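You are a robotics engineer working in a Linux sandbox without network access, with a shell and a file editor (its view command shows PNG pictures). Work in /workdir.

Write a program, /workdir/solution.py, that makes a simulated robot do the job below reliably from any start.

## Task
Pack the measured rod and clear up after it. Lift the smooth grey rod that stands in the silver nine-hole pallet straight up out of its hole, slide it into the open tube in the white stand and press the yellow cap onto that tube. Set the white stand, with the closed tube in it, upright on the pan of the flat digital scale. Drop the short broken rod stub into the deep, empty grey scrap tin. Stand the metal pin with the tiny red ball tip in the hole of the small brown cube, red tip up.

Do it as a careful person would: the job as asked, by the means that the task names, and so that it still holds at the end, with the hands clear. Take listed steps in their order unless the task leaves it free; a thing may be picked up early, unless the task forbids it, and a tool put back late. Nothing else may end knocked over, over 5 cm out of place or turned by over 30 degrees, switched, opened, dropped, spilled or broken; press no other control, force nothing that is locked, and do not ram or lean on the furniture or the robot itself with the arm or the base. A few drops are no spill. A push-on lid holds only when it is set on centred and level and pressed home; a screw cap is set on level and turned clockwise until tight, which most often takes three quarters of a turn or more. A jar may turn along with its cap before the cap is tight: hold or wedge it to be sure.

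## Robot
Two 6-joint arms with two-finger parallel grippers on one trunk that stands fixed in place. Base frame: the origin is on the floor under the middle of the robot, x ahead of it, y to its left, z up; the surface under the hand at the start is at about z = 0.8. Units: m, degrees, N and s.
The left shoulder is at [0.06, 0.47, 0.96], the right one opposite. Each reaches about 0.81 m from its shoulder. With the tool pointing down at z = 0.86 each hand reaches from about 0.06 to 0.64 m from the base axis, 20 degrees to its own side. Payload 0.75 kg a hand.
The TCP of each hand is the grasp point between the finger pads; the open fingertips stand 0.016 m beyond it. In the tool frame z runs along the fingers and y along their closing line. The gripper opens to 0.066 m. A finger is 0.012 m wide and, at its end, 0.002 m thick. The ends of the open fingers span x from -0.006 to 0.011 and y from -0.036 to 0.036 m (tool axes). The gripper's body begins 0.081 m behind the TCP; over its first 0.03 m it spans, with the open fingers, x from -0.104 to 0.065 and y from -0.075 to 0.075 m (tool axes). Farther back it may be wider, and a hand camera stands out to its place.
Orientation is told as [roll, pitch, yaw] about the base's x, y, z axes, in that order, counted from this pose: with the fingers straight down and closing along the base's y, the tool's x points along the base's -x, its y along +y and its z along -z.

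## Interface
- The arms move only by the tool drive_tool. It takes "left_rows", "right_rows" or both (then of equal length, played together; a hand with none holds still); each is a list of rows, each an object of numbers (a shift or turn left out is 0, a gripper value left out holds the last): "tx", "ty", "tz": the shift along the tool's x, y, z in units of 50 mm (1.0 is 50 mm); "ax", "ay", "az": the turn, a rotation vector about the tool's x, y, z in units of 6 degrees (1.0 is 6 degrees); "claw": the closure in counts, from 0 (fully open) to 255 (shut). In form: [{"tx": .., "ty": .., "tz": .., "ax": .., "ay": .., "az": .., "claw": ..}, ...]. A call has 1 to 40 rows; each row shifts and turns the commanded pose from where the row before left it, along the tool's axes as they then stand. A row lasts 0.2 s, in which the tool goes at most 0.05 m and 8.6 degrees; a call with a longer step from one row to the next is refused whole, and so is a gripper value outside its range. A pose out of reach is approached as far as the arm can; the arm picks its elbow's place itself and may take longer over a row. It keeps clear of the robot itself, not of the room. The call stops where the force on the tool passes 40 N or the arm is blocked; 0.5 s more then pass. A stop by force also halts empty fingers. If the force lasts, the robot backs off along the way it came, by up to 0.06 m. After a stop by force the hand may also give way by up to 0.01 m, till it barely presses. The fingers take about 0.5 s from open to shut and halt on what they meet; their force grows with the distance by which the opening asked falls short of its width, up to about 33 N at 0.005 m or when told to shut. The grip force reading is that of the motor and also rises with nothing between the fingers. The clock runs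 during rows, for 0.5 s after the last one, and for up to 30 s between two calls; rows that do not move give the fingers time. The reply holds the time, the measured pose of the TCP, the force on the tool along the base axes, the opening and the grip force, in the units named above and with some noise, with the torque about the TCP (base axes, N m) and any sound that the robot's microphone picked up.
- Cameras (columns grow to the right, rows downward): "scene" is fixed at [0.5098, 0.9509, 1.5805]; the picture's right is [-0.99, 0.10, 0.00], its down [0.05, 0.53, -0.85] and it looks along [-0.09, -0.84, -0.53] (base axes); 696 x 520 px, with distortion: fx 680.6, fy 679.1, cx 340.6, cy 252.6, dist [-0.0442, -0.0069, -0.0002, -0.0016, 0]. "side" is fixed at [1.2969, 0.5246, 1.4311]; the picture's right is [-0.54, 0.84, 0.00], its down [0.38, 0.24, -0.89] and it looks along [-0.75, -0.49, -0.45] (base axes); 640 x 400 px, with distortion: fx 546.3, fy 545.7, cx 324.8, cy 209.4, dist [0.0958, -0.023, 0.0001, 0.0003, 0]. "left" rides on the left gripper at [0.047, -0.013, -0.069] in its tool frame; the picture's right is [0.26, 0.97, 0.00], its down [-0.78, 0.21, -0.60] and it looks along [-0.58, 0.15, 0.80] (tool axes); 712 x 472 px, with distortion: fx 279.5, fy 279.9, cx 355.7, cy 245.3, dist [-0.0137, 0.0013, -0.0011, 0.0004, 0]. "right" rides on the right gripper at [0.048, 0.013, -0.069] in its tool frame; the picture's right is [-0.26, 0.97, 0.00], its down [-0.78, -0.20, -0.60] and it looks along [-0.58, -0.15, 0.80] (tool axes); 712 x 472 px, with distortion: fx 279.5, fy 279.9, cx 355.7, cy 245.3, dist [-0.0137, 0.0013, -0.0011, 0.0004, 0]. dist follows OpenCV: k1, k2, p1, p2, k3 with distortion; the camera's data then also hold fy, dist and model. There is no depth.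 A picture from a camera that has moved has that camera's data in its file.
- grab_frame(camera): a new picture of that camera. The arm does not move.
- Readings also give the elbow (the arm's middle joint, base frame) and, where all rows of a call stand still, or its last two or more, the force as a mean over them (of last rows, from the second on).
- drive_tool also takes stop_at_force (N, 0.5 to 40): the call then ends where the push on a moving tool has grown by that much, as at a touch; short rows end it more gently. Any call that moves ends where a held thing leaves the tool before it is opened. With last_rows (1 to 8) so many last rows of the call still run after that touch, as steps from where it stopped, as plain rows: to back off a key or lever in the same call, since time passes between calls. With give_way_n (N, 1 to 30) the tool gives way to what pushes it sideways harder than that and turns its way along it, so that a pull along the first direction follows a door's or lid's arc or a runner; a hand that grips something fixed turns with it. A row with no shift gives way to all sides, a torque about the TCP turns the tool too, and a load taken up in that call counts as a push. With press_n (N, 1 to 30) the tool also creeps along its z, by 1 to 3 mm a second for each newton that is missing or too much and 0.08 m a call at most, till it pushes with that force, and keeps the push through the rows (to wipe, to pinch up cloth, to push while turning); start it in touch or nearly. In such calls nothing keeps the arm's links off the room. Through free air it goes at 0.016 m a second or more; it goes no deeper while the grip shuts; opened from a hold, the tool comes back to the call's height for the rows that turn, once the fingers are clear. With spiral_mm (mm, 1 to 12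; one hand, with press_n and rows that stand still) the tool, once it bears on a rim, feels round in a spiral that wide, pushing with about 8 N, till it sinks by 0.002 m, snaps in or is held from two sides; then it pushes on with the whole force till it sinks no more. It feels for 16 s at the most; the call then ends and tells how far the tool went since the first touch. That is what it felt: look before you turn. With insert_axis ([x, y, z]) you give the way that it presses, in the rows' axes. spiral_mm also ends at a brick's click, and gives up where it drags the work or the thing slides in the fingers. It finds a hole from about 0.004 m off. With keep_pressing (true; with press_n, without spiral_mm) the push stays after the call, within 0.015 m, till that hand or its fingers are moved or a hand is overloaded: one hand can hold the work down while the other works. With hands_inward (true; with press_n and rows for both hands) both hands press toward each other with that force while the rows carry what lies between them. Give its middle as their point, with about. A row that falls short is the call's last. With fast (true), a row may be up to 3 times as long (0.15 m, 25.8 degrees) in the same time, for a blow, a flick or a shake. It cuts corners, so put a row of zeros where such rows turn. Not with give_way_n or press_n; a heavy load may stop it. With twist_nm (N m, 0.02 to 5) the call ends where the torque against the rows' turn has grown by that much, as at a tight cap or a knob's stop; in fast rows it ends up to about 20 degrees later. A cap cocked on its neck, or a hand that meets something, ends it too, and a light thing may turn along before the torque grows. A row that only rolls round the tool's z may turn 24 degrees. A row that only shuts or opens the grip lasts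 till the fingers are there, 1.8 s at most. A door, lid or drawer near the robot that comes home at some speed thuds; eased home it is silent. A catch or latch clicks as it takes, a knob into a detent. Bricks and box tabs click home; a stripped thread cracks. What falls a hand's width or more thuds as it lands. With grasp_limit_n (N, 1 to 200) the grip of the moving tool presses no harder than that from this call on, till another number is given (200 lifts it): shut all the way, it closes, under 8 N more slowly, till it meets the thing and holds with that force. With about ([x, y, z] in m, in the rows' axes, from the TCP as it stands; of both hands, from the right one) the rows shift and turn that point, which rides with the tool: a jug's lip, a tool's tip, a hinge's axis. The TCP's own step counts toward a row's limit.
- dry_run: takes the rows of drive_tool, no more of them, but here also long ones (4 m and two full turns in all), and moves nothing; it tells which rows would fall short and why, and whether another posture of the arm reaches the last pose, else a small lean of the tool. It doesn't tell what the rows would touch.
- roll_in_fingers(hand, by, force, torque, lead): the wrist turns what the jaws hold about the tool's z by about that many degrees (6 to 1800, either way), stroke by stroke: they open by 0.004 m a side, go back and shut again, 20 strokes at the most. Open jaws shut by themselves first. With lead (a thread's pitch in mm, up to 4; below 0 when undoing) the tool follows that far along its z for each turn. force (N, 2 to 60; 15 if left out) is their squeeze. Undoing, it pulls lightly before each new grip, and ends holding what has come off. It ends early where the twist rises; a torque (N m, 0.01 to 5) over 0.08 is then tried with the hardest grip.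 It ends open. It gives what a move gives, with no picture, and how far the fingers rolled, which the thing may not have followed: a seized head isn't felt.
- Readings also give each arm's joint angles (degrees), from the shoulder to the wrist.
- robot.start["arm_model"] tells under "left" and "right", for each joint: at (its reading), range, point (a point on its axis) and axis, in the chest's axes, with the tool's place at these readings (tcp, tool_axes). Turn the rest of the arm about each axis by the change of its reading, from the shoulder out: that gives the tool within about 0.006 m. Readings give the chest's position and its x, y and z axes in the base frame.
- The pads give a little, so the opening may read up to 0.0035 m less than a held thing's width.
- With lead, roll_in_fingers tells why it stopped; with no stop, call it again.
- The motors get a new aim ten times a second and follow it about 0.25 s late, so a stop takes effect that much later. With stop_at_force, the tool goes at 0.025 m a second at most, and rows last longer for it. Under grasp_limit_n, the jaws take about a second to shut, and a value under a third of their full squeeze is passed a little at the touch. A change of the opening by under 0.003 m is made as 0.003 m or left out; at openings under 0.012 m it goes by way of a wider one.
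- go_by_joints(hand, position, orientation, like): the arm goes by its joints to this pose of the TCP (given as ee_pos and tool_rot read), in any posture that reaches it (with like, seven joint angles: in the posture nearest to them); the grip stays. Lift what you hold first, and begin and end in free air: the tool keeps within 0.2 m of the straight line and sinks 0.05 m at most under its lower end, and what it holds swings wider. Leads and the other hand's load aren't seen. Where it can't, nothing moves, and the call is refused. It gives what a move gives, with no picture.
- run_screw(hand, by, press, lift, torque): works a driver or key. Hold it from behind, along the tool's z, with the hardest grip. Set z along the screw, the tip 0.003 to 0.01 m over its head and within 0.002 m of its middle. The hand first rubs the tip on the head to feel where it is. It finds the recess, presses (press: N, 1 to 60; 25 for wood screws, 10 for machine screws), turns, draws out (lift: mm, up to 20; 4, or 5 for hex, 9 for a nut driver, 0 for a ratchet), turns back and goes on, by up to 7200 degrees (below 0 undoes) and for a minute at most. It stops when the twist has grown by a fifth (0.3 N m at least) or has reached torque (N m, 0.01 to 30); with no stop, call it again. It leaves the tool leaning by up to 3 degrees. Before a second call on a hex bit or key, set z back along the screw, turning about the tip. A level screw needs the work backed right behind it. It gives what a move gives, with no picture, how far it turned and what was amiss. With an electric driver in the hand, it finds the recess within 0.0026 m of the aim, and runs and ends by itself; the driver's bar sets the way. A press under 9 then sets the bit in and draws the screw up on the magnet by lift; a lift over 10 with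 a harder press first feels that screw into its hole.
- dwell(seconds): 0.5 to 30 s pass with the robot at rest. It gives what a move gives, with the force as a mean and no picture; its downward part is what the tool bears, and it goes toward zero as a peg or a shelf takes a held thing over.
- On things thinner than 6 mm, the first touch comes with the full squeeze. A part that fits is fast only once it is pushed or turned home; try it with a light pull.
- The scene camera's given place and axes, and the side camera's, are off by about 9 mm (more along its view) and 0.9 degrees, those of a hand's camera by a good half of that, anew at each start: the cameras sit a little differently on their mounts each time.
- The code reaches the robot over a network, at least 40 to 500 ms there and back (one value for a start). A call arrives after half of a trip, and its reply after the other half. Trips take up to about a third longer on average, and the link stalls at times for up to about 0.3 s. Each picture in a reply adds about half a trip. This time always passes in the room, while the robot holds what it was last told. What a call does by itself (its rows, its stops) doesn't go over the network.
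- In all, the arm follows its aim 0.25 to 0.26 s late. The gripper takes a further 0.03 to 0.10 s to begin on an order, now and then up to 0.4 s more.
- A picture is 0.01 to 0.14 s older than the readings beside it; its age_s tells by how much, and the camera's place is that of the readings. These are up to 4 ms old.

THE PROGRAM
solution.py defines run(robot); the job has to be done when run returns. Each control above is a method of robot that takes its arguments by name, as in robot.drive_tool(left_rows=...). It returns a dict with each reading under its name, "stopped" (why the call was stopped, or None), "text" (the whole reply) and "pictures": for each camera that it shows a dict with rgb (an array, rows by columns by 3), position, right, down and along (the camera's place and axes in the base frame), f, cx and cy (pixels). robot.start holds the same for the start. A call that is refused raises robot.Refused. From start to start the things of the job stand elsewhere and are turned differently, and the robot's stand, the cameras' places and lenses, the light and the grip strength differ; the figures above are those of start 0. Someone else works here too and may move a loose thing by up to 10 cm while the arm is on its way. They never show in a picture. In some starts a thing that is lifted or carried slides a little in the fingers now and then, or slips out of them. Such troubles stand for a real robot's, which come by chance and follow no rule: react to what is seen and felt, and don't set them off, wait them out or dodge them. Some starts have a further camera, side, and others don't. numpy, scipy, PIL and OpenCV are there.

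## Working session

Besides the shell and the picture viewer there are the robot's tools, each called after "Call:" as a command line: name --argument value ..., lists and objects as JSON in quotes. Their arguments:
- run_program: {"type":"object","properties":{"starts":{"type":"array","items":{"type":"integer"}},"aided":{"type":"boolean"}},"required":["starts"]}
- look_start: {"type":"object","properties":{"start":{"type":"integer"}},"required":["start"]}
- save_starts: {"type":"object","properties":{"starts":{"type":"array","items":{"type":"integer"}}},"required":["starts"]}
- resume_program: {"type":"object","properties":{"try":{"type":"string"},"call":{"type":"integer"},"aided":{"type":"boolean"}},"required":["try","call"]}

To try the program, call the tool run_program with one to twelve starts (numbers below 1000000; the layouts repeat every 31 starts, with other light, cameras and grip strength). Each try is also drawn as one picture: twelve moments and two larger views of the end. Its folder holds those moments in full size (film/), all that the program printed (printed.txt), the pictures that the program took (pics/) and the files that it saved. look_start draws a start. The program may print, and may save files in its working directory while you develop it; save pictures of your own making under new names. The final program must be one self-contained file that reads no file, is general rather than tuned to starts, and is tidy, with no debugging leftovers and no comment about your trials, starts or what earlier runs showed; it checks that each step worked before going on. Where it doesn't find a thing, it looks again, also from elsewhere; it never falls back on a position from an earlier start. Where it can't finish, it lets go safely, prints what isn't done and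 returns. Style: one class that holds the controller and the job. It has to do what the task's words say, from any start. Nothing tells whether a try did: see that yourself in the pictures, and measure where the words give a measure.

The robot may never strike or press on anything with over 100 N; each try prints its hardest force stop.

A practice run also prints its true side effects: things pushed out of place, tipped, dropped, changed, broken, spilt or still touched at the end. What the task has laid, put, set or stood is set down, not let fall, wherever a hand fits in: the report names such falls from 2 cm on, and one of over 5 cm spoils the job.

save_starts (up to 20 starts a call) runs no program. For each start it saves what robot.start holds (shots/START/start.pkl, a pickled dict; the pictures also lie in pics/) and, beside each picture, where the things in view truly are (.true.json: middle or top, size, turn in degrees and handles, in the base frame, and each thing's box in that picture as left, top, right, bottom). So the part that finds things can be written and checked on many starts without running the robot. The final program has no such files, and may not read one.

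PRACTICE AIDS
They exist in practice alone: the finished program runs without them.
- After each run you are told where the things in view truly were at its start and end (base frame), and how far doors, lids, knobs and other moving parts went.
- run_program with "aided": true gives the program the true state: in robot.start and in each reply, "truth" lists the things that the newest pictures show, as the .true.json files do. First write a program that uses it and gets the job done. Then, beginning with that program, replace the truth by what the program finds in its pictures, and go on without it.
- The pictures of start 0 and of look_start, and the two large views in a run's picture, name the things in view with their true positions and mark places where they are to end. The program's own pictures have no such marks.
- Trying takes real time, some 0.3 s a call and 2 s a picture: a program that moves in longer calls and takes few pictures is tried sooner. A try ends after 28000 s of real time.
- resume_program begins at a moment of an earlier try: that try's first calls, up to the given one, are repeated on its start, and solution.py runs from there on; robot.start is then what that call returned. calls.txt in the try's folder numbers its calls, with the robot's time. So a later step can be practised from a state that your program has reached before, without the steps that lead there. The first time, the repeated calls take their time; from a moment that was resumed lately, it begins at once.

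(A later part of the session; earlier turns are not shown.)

```bash
cd /workdir; cat src/30_vision.py
```

```text
# ---------------------------------------------------------------- pictures

GAMMA = 2.2
MATCH = 0.6
FIT_SLACK = np.diag(spread(0.4, 0.4, 0.3, 0.3) ** 2)


def develop(shot):
    """A picture in linear light, with its gradients, its grain and its lens."""
    rgb = shot["rgb"].astype(np.float32)
    soft = cv2.GaussianBlur(rgb, (0, 0), 1.1)
    slopes = [cv2.Sobel(soft, cv2.CV_32F, *order, scale=1 / 8) for order in ((1, 0), (0, 1))]
    return Record(soft=soft, slopes=slopes, light=cv2.GaussianBlur((rgb / 255) ** GAMMA, (0, 0), 0.6),
                  grain=1.5 + 3 * np.median(np.abs(slopes[0])), size=np.array(rgb.shape[1::-1]),
                  focal=np.array([shot["f"], shot["fy"]]), centre=np.array([shot["cx"], shot["cy"]]),
                  distortion=shot["dist"][:4])


def project(picture, points):
    """The pixels of points given in the camera's axes."""
    x, y = np.moveaxis(points[..., :2] / np.maximum(points[..., 2:], 1), -1, 0)
    k1, k2, p1, p2 = picture.distortion
    square = np.minimum(x * x + y * y, 4)
    gain = 1 + square * (k1 + k2 * square) + 2 * (square < 4) * (p1 * y + p2 * x)
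    return np.stack([x * gain + p2 * square, y * gain + p1 * square], -1) * picture.focal + picture.centre


def sample(image, pixels):
    return cv2.remap(image, pixels.astype(np.float32), None, cv2.INTER_LINEAR, borderMode=cv2.BORDER_REPLICATE)


def in_sight(picture, points, blockers):
    """Which points lie in the picture and behind none of the convex bodies (all in the camera's axes)."""
    pixels = project(picture, points)
    seen = (points[:, 2] > 20) & (pixels > 4).all(1) & (pixels < picture.size - 5).all(1)
    for planes in blockers:
        rays = points[seen] - 2 * unit(points[seen])
        rates = planes[:, :3] @ rays.T + 1e-9
        reach = planes[:, 3:] / rates
        enter = np.where(rates < 0, reach, 0).max(0, initial=0)
        seen[seen] = enter >= np.where(rates > 0, reach, 1).min(0, initial=1)
    return seen


def outline(thing, view, spacing):
    """Marks on a thing's outlines, spacing (an angle) apart, for its pose view in the camera's axes.

    A mark is a row of point, tangent (both in the thing's axes), tint and group.
    """
    marks = [np.zeros((0, 10))]
    for part in thing.parts:
        seen = carry(view, part.points)
        ahead = seen[:, 2] > 10
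        if ahead.mean() < 0.4:
            continue
        if part.planes is not None:
            flat = (1000 * seen[ahead, :2] / seen[ahead, 2:]).astype(np.float32)
            ring = part.points[ahead][cv2.convexHull(flat, returnPoints=False)[:, 0]]
        elif -view[:3, 2] @ seen[0] * np.ptp(part.points[:, 0]) > 0.7 * spacing * length(seen.mean(0)) ** 2:
            ring = part.points[::-1]
        else:
            continue
        ring = np.vstack([ring, ring[:1]])
        run = np.r_[0, np.cumsum(length(np.diff(unit(carry(view, ring)), axis=0)))]
        count = int(np.clip(run[-1] / spacing, 12, 200))
        stops = (np.arange(count) + 0.5) * run[-1] / count
        points = np.stack([np.interp(stops, run, column) for column in ring.T], 1)
        tangents = unit(np.diff(ring, axis=0)[np.searchsorted(run, stops) - 1])
        rows = np.c_[points, tangents, np.tile([*part.tint, part.group], (count, 1))]
        if part is thing.parts[0] and thing.width < 30:
            rows[np.abs(tangents[:, 2]) < 0.7, 9] = 2
        near = ((invert(view)[:2, 3] - points[:, :2]) * points[:, :2]).sum(1) > 0
        marks.append(rows[near if part.rim else points[:, 2] >= part.above])
    return np.vstack(marks)


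def worth(marks):
    """Weights for marks, such that small groups are not drowned by large ones."""
    groups = marks[:, 9].astype(int)
    weights = 1 / np.sqrt(np.bincount(groups)[groups])
    return weights / weights.sum()


def lay(picture, marks, view):
    """The marks' pixels, their outward normals, and how far a step of the thing moves them along these."""
    points = carry(view, marks[:, :3])
    pixels = project(picture, points)
    along = unit(project(picture, carry(view, marks[:, :3] + 0.01 * marks[:, 3:6])) - pixels)
    normals = along[:, ::-1] * [1, -1]
    across = normals * picture.focal / points[:, 2:]
    pull = np.c_[across, -(across * points[:, :2]).sum(1) / points[:, 2]] @ view[:3, :3]
    return pixels, normals, np.c_[pull, np.cross(marks[:, :3], pull)]


def contrast(marks, falls):
    """The strength of each mark's kind of edge, from the colours' outward falls (mark, place, colour)."""
    tints = marks[:, None, 6:9]
    return np.where(tints.any(2), (falls * tints).sum(2), np.sqrt((falls ** 2).mean(2)))


def gradients(picture, marks, pixels, normals):
    """The strength of each mark's kind of edge at pixels (mark, place), across the outline and along it."""
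    right, down = (sample(slope, pixels) for slope in picture.slopes)
    x, y = normals.astype(np.float32).T[:, :, None, None]
    return contrast(marks, -right * x - down * y).clip(0), np.abs(contrast(marks, right * y - down * x))


def scan(picture, marks, believed, doubt):
    """Try a grid of poses along the ways in which doubt moves the marks most, and give the best one."""
    marks = marks[::1 + len(marks) // 100]
    pixels, normals, _ = lay(picture, marks, believed)
    ways = np.linalg.cholesky(doubt).T
    moves = 100 * np.array([project(picture, carry(believed @ from_step(way / 100), marks[:, :3])) - pixels
                            for way in ways])
    mixes, sizes, _ = np.linalg.svd(moves.reshape(6, -1) / np.sqrt(len(marks)), full_matrices=False)
    counts = np.minimum((sizes[:3] * [2, 2, 1]).astype(int), [28, 28, 3])
    ticks = [3 * np.arange(-count, count + 1) / max(count, 1) for count in counts]
    trials = np.stack(np.meshgrid(*ticks), -1).reshape(-1, 3) @ mixes[:, :3].T
    across, along = gradients(picture, marks, pixels[:, None] + trials @ moves.transpose(1, 0, 2), normals)
    score = worth(marks) @ (across ** 2 / (across ** 2 + 4 * along ** 2 + picture.grain ** 2))
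    return believed @ from_step(trials[np.argmax(score * (1 - length(trials) ** 2 / 80))] @ ways)


def edges(picture, marks, pixels, normals, reach):
    """For each mark: how far out its edge lies, how clear it is (0 to 1), and how much brighter inside."""
    ticks = np.arange(-np.ceil(reach) - 1, np.ceil(reach) + 1.1, 0.5)
    lines = pixels[:, None] + ticks[:, None] * normals[:, None]
    beside = (normals[:, ::-1] * [1, -1])[:, None]
    light = sum(sample(picture.light, lines + side * beside) for side in (-1, 0, 1)) / 3
    to_grey = 255 / GAMMA * (light.mean((1, 2), keepdims=True) + 1e-3) ** (1 / GAMMA - 1)
    strength = contrast(marks, (light[:, :-2] - light[:, 2:]) * to_grey)
    inner, middle, outer = strength[:, :-2], strength[:, 1:-1], strength[:, 2:]
    peaks = (middle >= inner) & (middle > outer) & (middle > picture.grain)
    best = (peaks * np.sqrt(np.abs(middle)) * np.exp(-0.8 * (ticks[2:-2] / reach) ** 2)).argmax(1)
    at = np.arange(len(marks)), best
    found = peaks.any(1)
    offsets = ticks[best + 2] + (inner[at] - outer[at]) / np.minimum(inner[at] - 2 * middle[at] + outer[at], -1e-6) / 4
    within, without = light[:, :-4][at].mean(1), light[:, 4:][at].mean(1)
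    return found * offsets, found * np.clip(middle[at] / 15, 0, 1), (within - without) / (within + without + 1e-3)


def fit_outline(picture, marks, view, believed, doubt, blur):
    """Move a thing from the pose view until its marks lie on edges; doubt is the covariance of believed.

    Gives the pose, what the edges alone tell of it (weight and pull), and the share of marks matched.
    A seventh unknown takes up the glare that makes bright things look larger.
    """
    prior = np.zeros((7, 7))
    prior[:6, :6], prior[6, 6] = np.linalg.inv(doubt), 1 / 0.4 ** 2
    slopes = lay(picture, marks, view)[2]
    widest = np.sqrt(((slopes @ doubt) * slopes).sum(1).max())
    trust = min(1, 25 / len(marks)) / blur ** 2
    for reach in np.r_[np.geomspace(np.clip(widest, 3, 7), 2, 4), 2]:
        pixels, normals, slopes = lay(picture, marks, view)
        offsets, clear, glare = edges(picture, marks, pixels, normals, reach)
        slopes = np.c_[slopes, glare]
        back = np.r_[to_step(invert(view) @ believed), 0]
        step = np.zeros(7)
        for width in (0.6, 0.4, 0.3, 0.3):
            weighted = slopes.T * trust * clear / (1 + ((offsets - slopes @ step) / (width * reach)) ** 2)
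            weight, pull = weighted @ slopes, weighted @ offsets
            step = np.linalg.solve(weight + prior, pull + prior @ back)
        last, view = view, view @ from_step(step[:6])
    across, along = gradients(picture, marks, (pixels + offsets[:, None] * normals)[:, None], normals)
    near = np.abs(offsets - slopes @ step) < 0.8 + 0.2 * length(slopes[:, :3])
    groups = marks[:, 9].astype(int)
    counts = np.bincount(groups)
    shares = np.bincount(groups, near & (clear > 0) & (across > 1.5 * along)[:, 0]) / np.maximum(counts, 1)
    leak = weight[:6, 6] / (weight[6, 6] + prior[6, 6])
    surprise = back @ prior @ back
    return Record(view=last, weight=weight[:6, :6] - np.outer(leak, weight[6, :6]), pull=pull[:6] - leak * pull[6],
                  match=np.average(shares, weights=np.minimum(counts, 12)) * (surprise < 40), surprise=surprise)


def edge_map(picture, points, tint):
    """Edges at a grid of points (camera's axes), as complex numbers that hold twice their direction."""
    colours = sample(picture.soft, project(picture, points))
    if tint.min() < 0 < tint.max():
        colours = (colours @ tint)[..., None]
    along_x, along_y = np.gradient(colours, axis=(0, 1))
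    slopes = along_x + 1j * along_y
    return (slopes ** 2).mean(2) / ((np.abs(slopes) ** 2).mean(2) + picture.grain ** 2)


def best_places(field, cell, marks, yaws, count):
    """Where marks seen from above fit an edge map best: rows of score, cell indices and yaw."""
    size = [fft.next_fast_len(side) for side in field.shape]
    spectrum = fft.fft2(field.astype(np.complex64), size)
    points, normals = (marks[:, 0] + 1j * marks[:, 1]) / cell, marks[:, 4] - 1j * marks[:, 3]
    best, best_yaw = np.zeros(size, np.float32), np.zeros(size)
    for yaw in yaws:
        turned = points * np.exp(1j * yaw)
        template = np.zeros(size, np.complex64)
        np.add.at(template, (np.rint(turned.real).astype(int), np.rint(turned.imag).astype(int)),
                  worth(marks) * (normals * np.exp(1j * yaw)) ** 2)
        score = fft.ifft2(spectrum * fft.fft2(template).conj()).real
        best_yaw[score > best] = yaw
        best = np.maximum(best, score)
    rows, columns = np.nonzero((best == cv2.dilate(best, np.ones((9, 9)))) & (best > 0.05))
    places = np.c_[best[rows, columns], rows, columns, best_yaw[rows, columns]]
    return places[np.argsort(-places[:, 0])[:count]]
```

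```bash
cd /workdir; cat src/40_model.py
```

```text
# ---------------------------------------------------------------- the job

OPEN = 66.0
OPENINGS = {"rod": 34.0, "cap": 48.0, "stand": 60.0, "stub": 30.0, "pin": 26.0}
# The right arm's base fixes where the model's bench lies and how it is turned.
BASE_DOUBT = {"right": spread(0.1, 4, 0.5, 0.01), "left": spread(8, 4, 0.5, 1)}
JOINT_DOUBT = np.array([0.01, 0.6, 0.6, 3, 2, 2.5]) * DEG
PLAY = spread(0.3, 0.3, 0.07, 0.07)
# A joint sags past its command by SAG. It sticks until it is wound up by STICK, and creeps in over CREEP seconds.
SAG = np.array([0.0, 0.6, 0.0, 0.0, 0.15, 0.0]) * DEG
STICK = np.array([0.16, 1.05, 0.36, 0.18, 0.2, 0.18]) * DEG
NOTICE = np.array([0.06, 0.15, 0.1, 0.2, 0.1, 0.2]) * DEG
CREEP = np.array([12.0, 40.0, 8.0, 10.0, 8.0, 10.0])
CRUISE = 180.0
SIGHT_LINE = unit(np.array([0.0, -0.45, 1.0]))
WORK_AREA = np.array([[200, -580], [760, 420]])
PAD, TOES = np.array([1.0, 0.0, 4.0]), np.array([[-4.0, 0.0, 16.0], [8.5, 0.0, 16.0]])
ATTEMPTS = 6
SURVEY = [(460, -330), (460, -450), (330, -330), (460, -200), (340, -100), (580, -130), (560, 30), (400, 100)]
UPRIGHT, LYING, UPSIDE_DOWN = turn(), turn(y=np.pi / 2), turn(y=np.pi)
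# The ways in which the small things may rest, each with the height of what they rest on.
RESTS = {
    "rod": [(LYING, floor) for floor in (0.0, SCALE_TOP, PALLET_TOP)] + [(UPRIGHT, 0.0)],
    "pin": [(LYING, floor) for floor in (PALLET_TOP, 0.0, SCALE_TOP)] + [(UPRIGHT, 0.0)],
    "cap": [(rest, floor) for floor in (0.0, SCALE_TOP) for rest in (UPRIGHT, LYING)],
    "stub": [(rest, floor) for floor in (0.0, TIN_FLOOR, SCALE_TOP) for rest in (UPRIGHT, LYING)],
    "stand": [(UPRIGHT, floor) for floor in (0.0, SCALE_TOP)],
}


class Packer:
    """The controller and the job."""

    def __init__(self, robot):
        self.robot = robot
        self.reply = robot.start
        self.links = {hand: read_links(robot.start, hand) for hand in HANDS}
        self.command = {hand: read_pose(robot.start, hand) for hand in HANDS}
        self.windup = {hand: np.zeros(6) for hand in HANDS}
        self.nodes = {}
        self.covariance = np.zeros((0, 0))
        for hand in HANDS:
            shoulder = shift(*self.links[hand][0])
            mount = invert(self.command[hand]) @ read_camera(robot.start["pictures"][hand])
            self.add_node(hand + " base", None, shoulder, BASE_DOUBT[hand])
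            self.add_node(hand + " arm", hand + " base", invert(shoulder), JOINT_DOUBT)
            self.nodes[hand + " arm"].joints = self.joints(hand)
            self.add_node(hand, hand + " arm", np.eye(4), PLAY)
            self.add_node(hand + " camera", hand, mount, spread(3.5, 5, 0.5, 0.5))
        for name in SHAPES:
            self.add_node(name, None, np.eye(4), np.zeros(6))

    # ------------------------------------------------------------ the model

    def add_node(self, name, parent, pose, deviations):
        span = slice(len(self.covariance), len(self.covariance) + 6)
        self.nodes[name] = Record(parent=parent, pose=pose, span=span, known=False, joints=None, offsets=np.zeros(6))
        self.covariance = np.pad(self.covariance, (0, 6))
        self.covariance[span, span] = np.diag(deviations ** 2)

    def chain(self, name):
        """A node's pose over the bench, and the step that each unknown of the model gives it."""
        if name is None:
            return np.eye(4), np.zeros((6, len(self.covariance)))
        node = self.nodes[name]
        pose, steps = self.chain(node.parent)
        pose = pose @ node.pose
        steps[:, node.span] = adjoint(pose)
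        if node.joints is not None:
            tool, by_joint = forward(self.links[name.split()[0]], node.joints + node.offsets)
            steps[:, node.span] @= by_joint
            pose = pose @ tool
        return pose, steps

    def relative(self, origin, name):
        """The same for a node as seen from another one, with the steps in its own axes."""
        (base, base_steps), (pose, steps) = self.chain(origin), self.chain(name)
        return invert(base) @ pose, adjoint(invert(pose)) @ (steps - base_steps)

    def pose(self, name, origin=None):
        return invert(self.chain(origin)[0]) @ self.chain(name)[0]

    def top(self, name):
        return carry(self.pose(name), UP * SHAPES[name].top)

    def lineage(self, name):
        """A thing, after the things that carry it."""
        return self.lineage(self.nodes[name].parent) + [name] if name in SHAPES else []

    def known(self):
        return [name for name in SHAPES if all(self.nodes[each].known for each in self.lineage(name))]

    def riders(self, name):
        """The known things that move with a node."""
        direct = [other for other in self.known() if self.nodes[other].parent == name]
        return direct + [rider for other in direct for rider in self.riders(other)]

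    def put(self, name, parent, pose, deviations):
        """Begin anew with a thing, at a pose in its parent's axes."""
        node = self.nodes[name]
        node.parent, node.pose, node.known = parent, pose, True
        self.covariance[node.span] = self.covariance[:, node.span] = 0
        self.loosen(name, deviations)

    def others(self, name):
        """The known things that don't move with a node."""
        return [other for other in self.known() if other != name and other not in self.riders(name)]

    def loosen(self, name, deviations, about=None):
        """Allow for a thing having moved, in the axes of the pose about (else upright ones at its foot)."""
        pose, span = self.pose(name), self.nodes[name].span
        steps = adjoint(invert(pose) @ (shift(*pose[:3, 3]) if about is None else about)) * deviations
        self.covariance[span, span] += steps @ steps.T

    def attach(self, name, parent):
        """From now on a thing moves with another node."""
        node = self.nodes[name]
        change = np.eye(len(self.covariance))
        node.pose, change[node.span] = self.relative(parent, name)
        node.parent = parent
        self.covariance = change @ self.covariance @ change.T

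    def assume(self, hand, joints):
        """Set an arm's readings. What was learnt about its play fades as the posture changes."""
        arm, play = self.nodes[hand + " arm"], self.nodes[hand]
        kept = np.exp(-length(joints - arm.joints) / (20 * DEG))
        arm.joints = joints
        play.pose = from_step(kept * to_step(play.pose))
        self.covariance[play.span] *= kept
        self.covariance[:, play.span] *= kept
        self.covariance[play.span, play.span] += (1 - kept ** 2) * np.diag(PLAY ** 2)

    def correct(self, origin, name, fit):
        """Take in a measurement of a thing's pose as seen from another node (an iterated Kalman step)."""
        taken = np.zeros(len(self.covariance))
        for _ in range(3):
            view, steps = self.relative(origin, name)
            shared = self.covariance @ steps.T
            gain = shared @ np.linalg.inv(np.eye(6) + fit.weight @ steps @ shared)
            change = gain @ (fit.pull + fit.weight @ (to_step(invert(view) @ fit.view) + steps @ taken)) - taken
            taken += change
            for node in self.nodes.values():
                if node.joints is None:
                    node.pose = node.pose @ from_step(change[node.span])
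                else:
                    node.offsets = node.offsets + change[node.span]
        self.covariance = self.covariance - gain @ fit.weight @ shared.T
        self.covariance = (self.covariance + self.covariance.T) / 2

    def snapshot(self):
        return copy.deepcopy((self.nodes, self.covariance))

    def restore(self, snapshot):
        self.nodes, self.covariance = copy.deepcopy(snapshot)

    # ------------------------------------------------------------ seeing

    def blockers(self, picture, name, bench):
        """The bodies that may hide a thing, as planes in the axes of a camera that sees the bench at a pose."""
        gap = picture.gap + 12 * (self.nodes[name].parent == picture.hand)
        bodies = [(invert(self.nodes[picture.hand + " camera"].pose), fingers(gap), 1.5)]
        for other in self.known():
            view = bench @ self.pose(other)
            if other != name and length(invert(view)[:2, 3]) >= SHAPES[other].mouth:
                bodies.append((view, SHAPES[other].solids, 0.7))
        return [carry_planes(pose, part.planes + [0, 0, 0, margin]) for pose, parts, margin in bodies for part in parts]

    def marks_in_sight(self, picture, name, view):
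        """The marks of a thing that a picture shows if it has the pose view, and their share."""
        marks = outline(SHAPES[name], view, 3 / picture.focal[0])
        seen = in_sight(picture, carry(view, marks[:, :3]), self.blockers(picture, name, view @ invert(self.pose(name))))
        return marks[seen], worth(marks) @ seen if seen.sum() >= 12 else 0.0

    def observe(self, picture, name):
        """Correct the model by where a picture shows a thing. Gives the fit, or None if it can't be seen."""
        camera = picture.hand + " camera"
        self.assume(picture.hand, picture.joints)
        believed, steps = self.relative(camera, name)
        doubt = steps @ self.covariance @ steps.T
        doubt += FIT_SLACK + 0.003 * np.diag(np.diag(doubt))
        marks, shown = self.marks_in_sight(picture, name, believed)
        if shown < 0.25:
            return None
        view = scan(picture, marks, believed, doubt)
        marks, shown = self.marks_in_sight(picture, name, view)
        if shown < 0.25:
            return None
        fit = fit_outline(picture, marks, view, believed, doubt, SHAPES[name].blur)
        fit.shown = shown
        if fit.match >= MATCH:
            self.correct(camera, name, fit)
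        return fit

    def unsettle(self, name):
        """Allow for a thing having slid in the fingers, or having been pushed where it stands."""
        parent = self.nodes[name].parent
        if parent in HANDS:
            self.loosen(name, np.array([1, 0.1, 1, 0.1 * DEG, 5 * DEG, 0.1 * DEG]), self.pose(parent) @ shift(*PAD))
            self.loosen(name, spread(0, 5, 0, 0), self.pose(name))
        elif name == "cap" and parent == "tube":
            self.loosen(name, spread(1, 4, 2, 0))
        elif parent in (None, "scale"):
            self.loosen(name, spread(7, 0.2, 0.1, 5))
        else:
            self.loosen(name, spread(0.6, 0.5, 1.5, 0))

    def track(self, picture, name):
        """Observe a thing, and take it as shifted only if the picture clearly says so."""
        before = self.snapshot()
        still = self.observe(picture, name)
        if still is None:
            return None
        unmoved = self.snapshot()
        self.restore(before)
        self.unsettle(name)
        moved = self.observe(picture, name)
        if moved and moved.match >= max(MATCH, still.match + (0.1 if still.surprise < 8 else -0.05)):
            return moved
        self.restore(unmoved)
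        return still

    def photograph(self, hand):
        picture = develop(self.robot.grab_frame(camera=hand)["pictures"][hand])
        picture.hand, picture.joints, picture.gap = hand, self.joints(hand), self.gap(hand)
        picture.pose = self.pose(hand)
        return picture

    def look(self, hand, *watched):
        """Take a picture and follow every known thing in it; the watched ones may have been shifted."""
        picture = self.photograph(hand)
        watched = dict.fromkeys(each for name in watched for each in self.lineage(name) if each in self.known())
        fits = {name: self.observe(picture, name) for name in self.known() if name not in watched}
        fits.update({name: self.track(picture, name) for name in watched})
        picture.fits = {name: fit for name, fit in fits.items() if fit}
        picture.seen = {name for name, fit in picture.fits.items() if fit.match >= MATCH}
        return picture

    def bench_map(self, pictures, name, level, cell):
        """The pictures' edges, laid over one another on a level above the bench."""
        ticks = [np.arange(low, high, cell) for low, high in WORK_AREA.T]
        grid = np.stack(np.meshgrid(*ticks, level, indexing="ij"), -1)[:, :, 0]
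        total, weights = 0, 0
        for picture in pictures:
            self.assume(picture.hand, picture.joints)
            camera = self.pose(picture.hand + " camera")
            points = carry(invert(camera), grid)
            coarse = points[2::4, 2::4]
            seen = in_sight(picture, coarse.reshape(-1, 3), self.blockers(picture, name, invert(camera)))
            steepness = (camera[2, 3] - level) / length(coarse)
            weight = cv2.resize(seen.reshape(steepness.shape) * (steepness > 0.45) * steepness ** 2, grid.shape[1::-1])
            total = total + weight * edge_map(picture, points, SHAPES[name].parts[0].tint)
            weights = weights + weight
        return total / (weights + 0.3)

    def support(self, point):
        """The height of the surface under a point."""
        floors = {"pallet": PALLET_TOP, "scale": SCALE_TOP, "tin": TIN_FLOOR}
        tops = [floor for name, floor in floors.items() if self.nodes[name].known
                and outside(SHAPES[name].solids[0].planes, carry(invert(self.pose(name)), [[*point[:2], 14]]))[0] < 0]
        return max(tops, default=0.0)

    def overlaps(self, name, pose):
        """Whether a thing at a pose would lie inside another one."""
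        core = carry(pose, np.linspace(0.2, 0.8, 7)[:, None] * UP * SHAPES[name].top)
        return any(outside(SHAPES[other].solids[0].planes, carry(invert(self.pose(other)), core)).min() < 0
                   for other in self.others(name) if not SHAPES[other].mouth)

    def guesses(self, pictures, name, rest, floor):
        """Poses at which a thing may rest on a level: rest turns it onto the side that is down."""
        thing = SHAPES[name]
        heights = carry(rest, thing.solids[0].points)[:, 2]
        lying = abs(rest[2, 2]) < 0.5
        rest = shift(lying * -thing.top / 2, 0, floor - min(heights.min(), 0)) @ rest
        level = floor + (thing.width / 2 if lying else thing.top)
        cell = 2.5 if thing.width > 30 else 1.5
        marks = outline(thing, turn(x=np.pi) @ shift(z=-5000) @ rest, cell / 5000)
        marks[:, :3], marks[:, 3:6] = carry(rest, marks[:, :3]), marks[:, 3:6] @ rest[:3, :3].T
        yaws = np.arange(0, (360 if lying else thing.period) * DEG + 1e-6, 3 * cell / length(marks[:, :2]).max())
        poses = []
        for _, row, column, yaw in best_places(self.bench_map(pictures, name, level, cell), cell, marks, yaws, 60):
            place = WORK_AREA[0] + cell * np.array([row, column])
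            pose = shift(*place) @ turn(z=yaw) @ rest
            if self.support(place) == floor and not self.overlaps(name, pose):
                poses.append(pose)
        return poses[:4]

    def options(self, pictures, name):
        """Where a thing may be, as lists of (parent, pose, deviations); the usual places come first."""
        if name == "tube":
            yield [("stand", np.eye(4), spread(0.7, 0.2, 0.5, 1))] * self.nodes["stand"].known
            return
        if name == "rod" and self.nodes["pallet"].known:
            yield [("pallet", shift(x, y, PALLET_HOLE_FLOOR), spread(0.4, 0.2, 0.5, 1)) for x, y in PALLET_HOLES]
        across = 25 if len(pictures) == 1 else 4
        for rest, floor in RESTS.get(name, [(UPRIGHT, 0.0)]):
            yield [(None, pose, spread(across, 0.2, 0.1, 4)) for pose in self.guesses(pictures, name, rest, floor)]

    def find(self, pictures, name):
        """Search pictures for a thing, and adopt the place that they bear out best."""
        self.nodes[name].known = False
        before = best = self.snapshot()
        most = 0.0
        for options in self.options(pictures, name):
            for option in options:
                self.put(name, *option)
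                fits = [fit for picture in pictures if (fit := self.observe(picture, name))]
                evidence = sum(fit.shown * (fit.match - 0.5) for fit in fits) - 0.3
                if evidence > most:
                    most, best = evidence, self.snapshot()
                self.restore(before)
            if most > 0:
                break
        self.restore(best)
        for hand in HANDS:
            self.assume(hand, self.joints(hand))
        return most > 0
```

```bash
cd /workdir; cat src/50_move.py
```

```text
    # ------------------------------------------------------------ moving

    def joints(self, hand):
        return backward(self.links[hand], read_pose(self.reply, hand))

    def gap(self, hand):
        return 1000 * self.reply[hand + "_finger_gap"]

    def joints_for(self, hand, pose, least_bend=20 * DEG):
        """The readings at which a hand truly has a pose."""
        arm = self.nodes[hand + " arm"]
        as_read = invert(self.nodes[hand + " base"].pose @ arm.pose) @ pose @ invert(self.nodes[hand].pose)
        return backward(self.links[hand], as_read, least_bend) - arm.offsets

    def aim_at(self, hand, pose):
        """Note a new command, and how it winds up the joints."""
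        change = backward(self.links[hand], pose) - backward(self.links[hand], self.command[hand])
        self.windup[hand] = np.clip(self.windup[hand] + change, -STICK, STICK)
        self.command[hand] = pose

    def drive(self, hand, aims, gap=None, **options):
        """Command a hand through poses, as the robot reads them; gap also sets the fingers."""
        poses = [self.command[hand]]
        for aim in aims:
            origin = poses[-1]
            step = to_step(invert(origin) @ aim)
            count = 1 + int(max(length(step[:3]) / 48, length(step[3:]) / (8.3 * DEG)))
            poses += [origin @ from_step(step * (index + 1) / count) for index in range(count)]
        poses = poses[1:] + poses[-1:]
        for begin in range(0, len(poses), 40):
            rows = []
            for pose in poses[begin:begin + 40]:
                row = to_step(invert(self.command[hand]) @ pose) / np.repeat([50, 6 * DEG], 3)
                rows.append(dict(zip(("tx", "ty", "tz", "ax", "ay", "az"), row.tolist())))
                self.aim_at(hand, pose)
            if gap is not None:
                rows[len(rows) // 3]["claw"] = round(255 * (1 - min(gap, OPEN) / OPEN))
            began = self.reply["t"]
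            self.reply = self.robot.drive_tool(**{hand + "_rows": rows}, **options)
            self.windup[hand] *= np.exp(-np.clip(self.reply["t"] - began - 0.2 * (len(rows) - 2), 0.5, 3) / CREEP)
            self.assume(hand, self.joints(hand))
            if self.reply["stopped"]:
                self.command[hand], self.windup[hand] = read_pose(self.reply, hand), SAG.copy()
                break
        for name in self.riders(hand)[:1]:
            if self.gap(hand) < SHAPES[name].width - 5:
                self.attach(name, None)
                self.nodes[name].known = False
                raise RuntimeError(f"the {name} slipped out of the fingers")
        return not self.reply["stopped"]

    def follow(self, hand, path, gap=None, afresh=False):
        """Drive through joint readings, leading each joint by what its friction holds back."""
        last, windup = self.joints(hand), self.windup[hand]
        lead = -SAG if afresh else backward(self.links[hand], self.command[hand]) - last - windup
        aims = []
        for joints in path:
            eagerness = np.minimum(np.abs(joints - last) / NOTICE, 1)
            windup = windup + (np.sign(joints - last) * STICK - windup) * eagerness
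            aims.append(forward(self.links[hand], joints + lead + windup)[0])
            last = joints
        return self.drive(hand, aims, gap)

    def line(self, start, end, stride):
        """Poses along the straight way between two others."""
        step = to_step(invert(start) @ end)
        count = int(np.ceil(max(length(step[:3]) / stride, length(step[3:]) / (5 * DEG)) - 1e-6))
        return [start @ from_step(step * (index + 1) / count) for index in range(count)]

    def glide(self, hand, goal, gap=None, stride=12):
        return self.follow(hand, [self.joints_for(hand, pose) for pose in self.line(self.pose(hand), goal, stride)], gap)

    def miss(self, hand, goal, point):
        """The way from a point of the hand to where the pose goal would put it."""
        return carry(goal, point) - carry(self.pose(hand), point)

    def steer(self, hand, goal, point=PAD, within=1.2):
        """Correct the hand until the readings show it at a pose nearby."""
        for _ in range(8):
            step = to_step(invert(self.pose(hand)) @ goal)
            if length(self.miss(hand, goal, point) * [1, 1, 0.5]) < within and length(step[3:]) < 1.2 * DEG:
                return True
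            if not self.glide(hand, self.pose(hand) @ from_step(step * (1 if length(step[:3]) > 4 else 0.8))):
                break
        return False

    def slide(self, hand, goal, way, stride, point=PAD, give=8.0, within=0.5):
        """Move a point of the hand along a line to its goal, a stride at a time.

        Ends there, or where the command has gone on by give while the hand stays. Gives the distance left.
        """
        left = least = self.miss(hand, goal, point) @ way
        owed = 0.0
        while left > within and owed < give:
            pose, ahead = self.pose(hand), np.clip(left, 1, stride)
            aside = to_step(invert(pose) @ shift(*-left * way) @ goal)
            moved = self.glide(hand, shift(*ahead * way) @ pose @ from_step(0.75 * aside), stride=4)
            left = self.miss(hand, goal, point) @ way
            least, owed = (left, 0.0) if left < least - 0.5 * ahead else (least, owed + ahead)
            if not moved or "snap" in self.reply.get("heard", ""):
                break
        return left

    def rise(self, hand, height, stride=8):
        return self.slide(hand, shift(z=height) @ self.pose(hand), UP, stride, give=25) < 2

    def relax(self, hand):
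        """Take the push off whatever the hand bears on."""
        self.drive(hand, [forward(self.links[hand], self.joints(hand) - SAG)[0]])
        self.windup[hand] = np.zeros(6)

    def relief(self, hand):
        """A map, in cm, of the heights that a hand and its load have to keep."""
        heights = np.full((120, 200), 45.0 if self.riders(hand) else CRUISE)
        points = self.skin(self.others(hand))
        np.maximum.at(heights, tuple((points[:, :2] // 10 + [20, 100]).astype(int).T), points[:, 2] + 25)
        heights = cv2.dilate(heights, cv2.getStructuringElement(cv2.MORPH_ELLIPSE, (9, 9)))
        return lambda places: heights[tuple((places[:, :2] // 10 + [20, 100]).astype(int).T)]

    def travel(self, hand, goal, gap=None):
        """Go to a pose by way of a level at which the hand and its load pass over everything."""
        palm = [(x, y, -81) for x in np.linspace(-104, 65, 5) for y in np.linspace(-75, 75, 5)]
        bulk = np.vstack([body.points for body in fingers(OPEN) + PALM] + [palm, self.skin(self.riders(hand), hand)])
        start, arm, relief = self.pose(hand), self.nodes[hand + " arm"], self.relief(hand)
        here, there = self.joints_for(hand, start), self.joints_for(hand, goal)
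        count = 2 + int(max(np.abs(there - here).max() / (6 * DEG), length((goal - start)[:3, 3]) / 35))
        poses = [self.pose(hand + " base") @ arm.pose @ forward(self.links[hand], joints + arm.offsets)[0]
                 for joints in np.linspace(here, there, count)]
        level = max(pose[2, 3] + (relief(points := carry(pose, bulk)) - points[:, 2]).max() for pose in poses)
        poses = [shift(z=max(0, level - pose[2, 3])) @ pose for pose in poses]
        bend = min(42 * DEG, here[2] - 12 * DEG, there[2] - 12 * DEG)
        path = self.line(start, poses[0], 25) + poses + poses[-1:] + self.line(poses[-1], goal, 22)
        return self.follow(hand, [self.joints_for(hand, pose, bend) for pose in path], gap, afresh=True)

    def park(self, hand):
        side = np.sign(self.links[hand][0, 1])
        rest = shift(290, 430 * side, 270) @ pointing(0, 0)
        for _ in range(3):
            if length((rest - self.pose(hand))[:3, 3]) > 40:
                self.travel(hand, rest)

    def go(self, hand, goal, gap=None):
        """Travel to a pose, with the other hand out of the way."""
        self.park(HANDS[1 - HANDS.index(hand)])
        require(any(self.travel(hand, goal, gap) for _ in range(3)), f"the {hand} arm was stopped on its way")

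    # ------------------------------------------------------------ choosing poses

    def skin(self, names, origin=None):
        """Points on the surfaces of things."""
        return np.vstack([np.zeros((0, 3))] + [carry(self.pose(name, origin), SHAPES[name].skin) for name in names])

    def crowding(self, pose, gap, obstacles):
        """A cost that grows as a hand comes near the bench, the walls or points of other things."""
        near = carry(invert(pose), obstacles)
        near = near[(np.abs(near[:, :2]) < [130, 100]).all(1) & (near[:, 2] < 40)]
        cost = 0.0
        for bodies, margin in ((fingers(gap), 3), (PALM, 6)):
            corners = carry(pose, np.vstack([body.points for body in bodies]))
            room = min([outside(body.planes, near).min(initial=99) for body in bodies]
                       + [2 * corners[:, 2].min(), 590 - np.abs(corners[:, 1]).max(), corners[:, 0].min() - 175])
            cost += 4 * np.exp((margin - room) / (1.5 * margin)) if room > margin else np.inf
        return cost

    def viewpoints(self, hand, point, distance):
        """Poses, with their costs, from which a hand's camera sees a point clear of the fingers."""
        mount = self.pose(hand + " camera", hand)
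        back = shift(*-carry(mount, distance * SIGHT_LINE))
        obstacles, load, relief = self.skin(self.others(hand)), self.skin(self.riders(hand), hand), self.relief(hand)
        views = []
        for heading in np.arange(-180, 180, 30) * DEG:
            for lean in np.array([-25, -10, 5, 20, 40]) * DEG:
                pose = shift(*point) @ pointing(heading, lean) @ back
                cost = strain(self.joints_for(hand, pose)) + 2 * lean ** 2
                if cost < 5 and (relief(points := carry(pose, load)) < points[:, 2]).all():
                    views.append((cost + self.crowding(shift(z=-25) @ pose, OPEN + 30, obstacles), pose))
        return [view for view in views if view[0] < 5]

    # ------------------------------------------------------------ searching

    def look_at(self, point, distance, earlier=(), watched=(), hands=HANDS):
        """A list with a picture of a point from another side than the earlier ones; empty if none can be taken."""
        hands = [hand for hand in HANDS if self.riders(hand)] or hands
        views = [(cost + sum(4 * np.exp(-length(carry(pose, PALM[1].points[0]) - carry(old.pose, PALM[1].points[0])) / 70)
                             for old in earlier), hand, pose)
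                 for hand in hands for cost, pose in self.viewpoints(hand, point, distance)]
        if not views:
            return []
        _, hand, pose = min(views, key=first)
        self.go(hand, pose, None if self.riders(hand) else OPEN)
        return [self.look(hand, *watched)]

    def confirm(self, name):
        """Whether a thing is seen, from up to three sides, about where the model has it."""
        pictures = []
        for distance in (210, 240, 290):
            pictures += self.look_at(self.top(name), distance, pictures, [name])
            if pictures and name in pictures[-1].seen:
                return True
        return False

    def search(self, name):
        """Look for a thing around the place where it last was, and then all over the bench."""
        last = np.clip(self.pose(name)[:2, 3], *WORK_AREA)
        self.nodes[name].known = False
        pictures = []
        for places in (last + [(0, 0), (-60, 50), (50, 60), (30, -70)], SURVEY):
            for place in places:
                pictures += self.look_at([*place, 0], 330, pictures)
            if self.find(pictures, name) and self.confirm(name):
                return
        self.nodes[name].known = False
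        raise RuntimeError(f"the {name} was not found")

    def need(self, *names):
        """Search for those of the things, and of the ones that carry them, whose places aren't known."""
        for name in names:
            for each in self.lineage(name):
                if not self.nodes[each].known:
                    self.search(each)

    def expect(self, picture, name):
        """Whether a picture shows a thing. If it doesn't, the thing is looked for from elsewhere."""
        missed = [each for each in self.lineage(name) if each not in picture.seen and (each in picture.fits or each == name)]
        if name in picture.seen and picture.fits[name].match > 0.75 or not missed:
            return True
        for each in missed:
            if each in self.lineage(name) and not self.confirm(each):
                self.search(each)
        return False

    def novelty(self, hand, pose, name):
        """How much a picture of a thing from a pose would tell about the arm."""
        arm = self.nodes[hand + " arm"]
        present, arm.joints = arm.joints, self.joints_for(hand, pose)
        steps = self.relative(hand + " camera", name)[1] / spread(0.4, 0.6, 0.2, 0.1)[:, None]
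        arm.joints = present
        return np.linalg.slogdet(np.eye(6) + steps @ self.covariance @ steps.T)[1]

    def calibrate(self, hand, names, distances):
        """Look at things from the postures that tell most about the arm's and the camera's errors."""
        pictures = []
        for distance in distances:
            views = [(self.novelty(hand, pose, name) - 0.5 * cost, pose) for name in names if self.nodes[name].known
                     for cost, pose in self.viewpoints(hand, self.top(name), distance)]
            if views:
                self.go(hand, max(views, key=first)[1], OPEN)
                pictures.append(self.look(hand))
        return pictures

    def survey(self):
        """Find the pallet, calibrate the right arm on it, find the other things and calibrate the left arm."""
        pictures = []
        for place in SURVEY:
            new = self.look_at([*place, 0], 340, hands=["right"])
            pictures += new
            if new and "pallet" not in self.known() and self.find(new, "pallet"):
                pictures += self.calibrate("right", ["pallet"], (260, 260, 240))
        self.need("pallet")
        for name in SHAPES:
            if name not in self.known():
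                self.find(pictures, name)
        self.calibrate("right", ["pallet", "stand", "cube"], (190, 190, 170))
        self.need("scale")
        self.look_at(self.top("scale"), 330, hands=["left"])
        self.calibrate("left", ["scale", "tin"], (280, 240, 200))
        self.need(*SHAPES)
```

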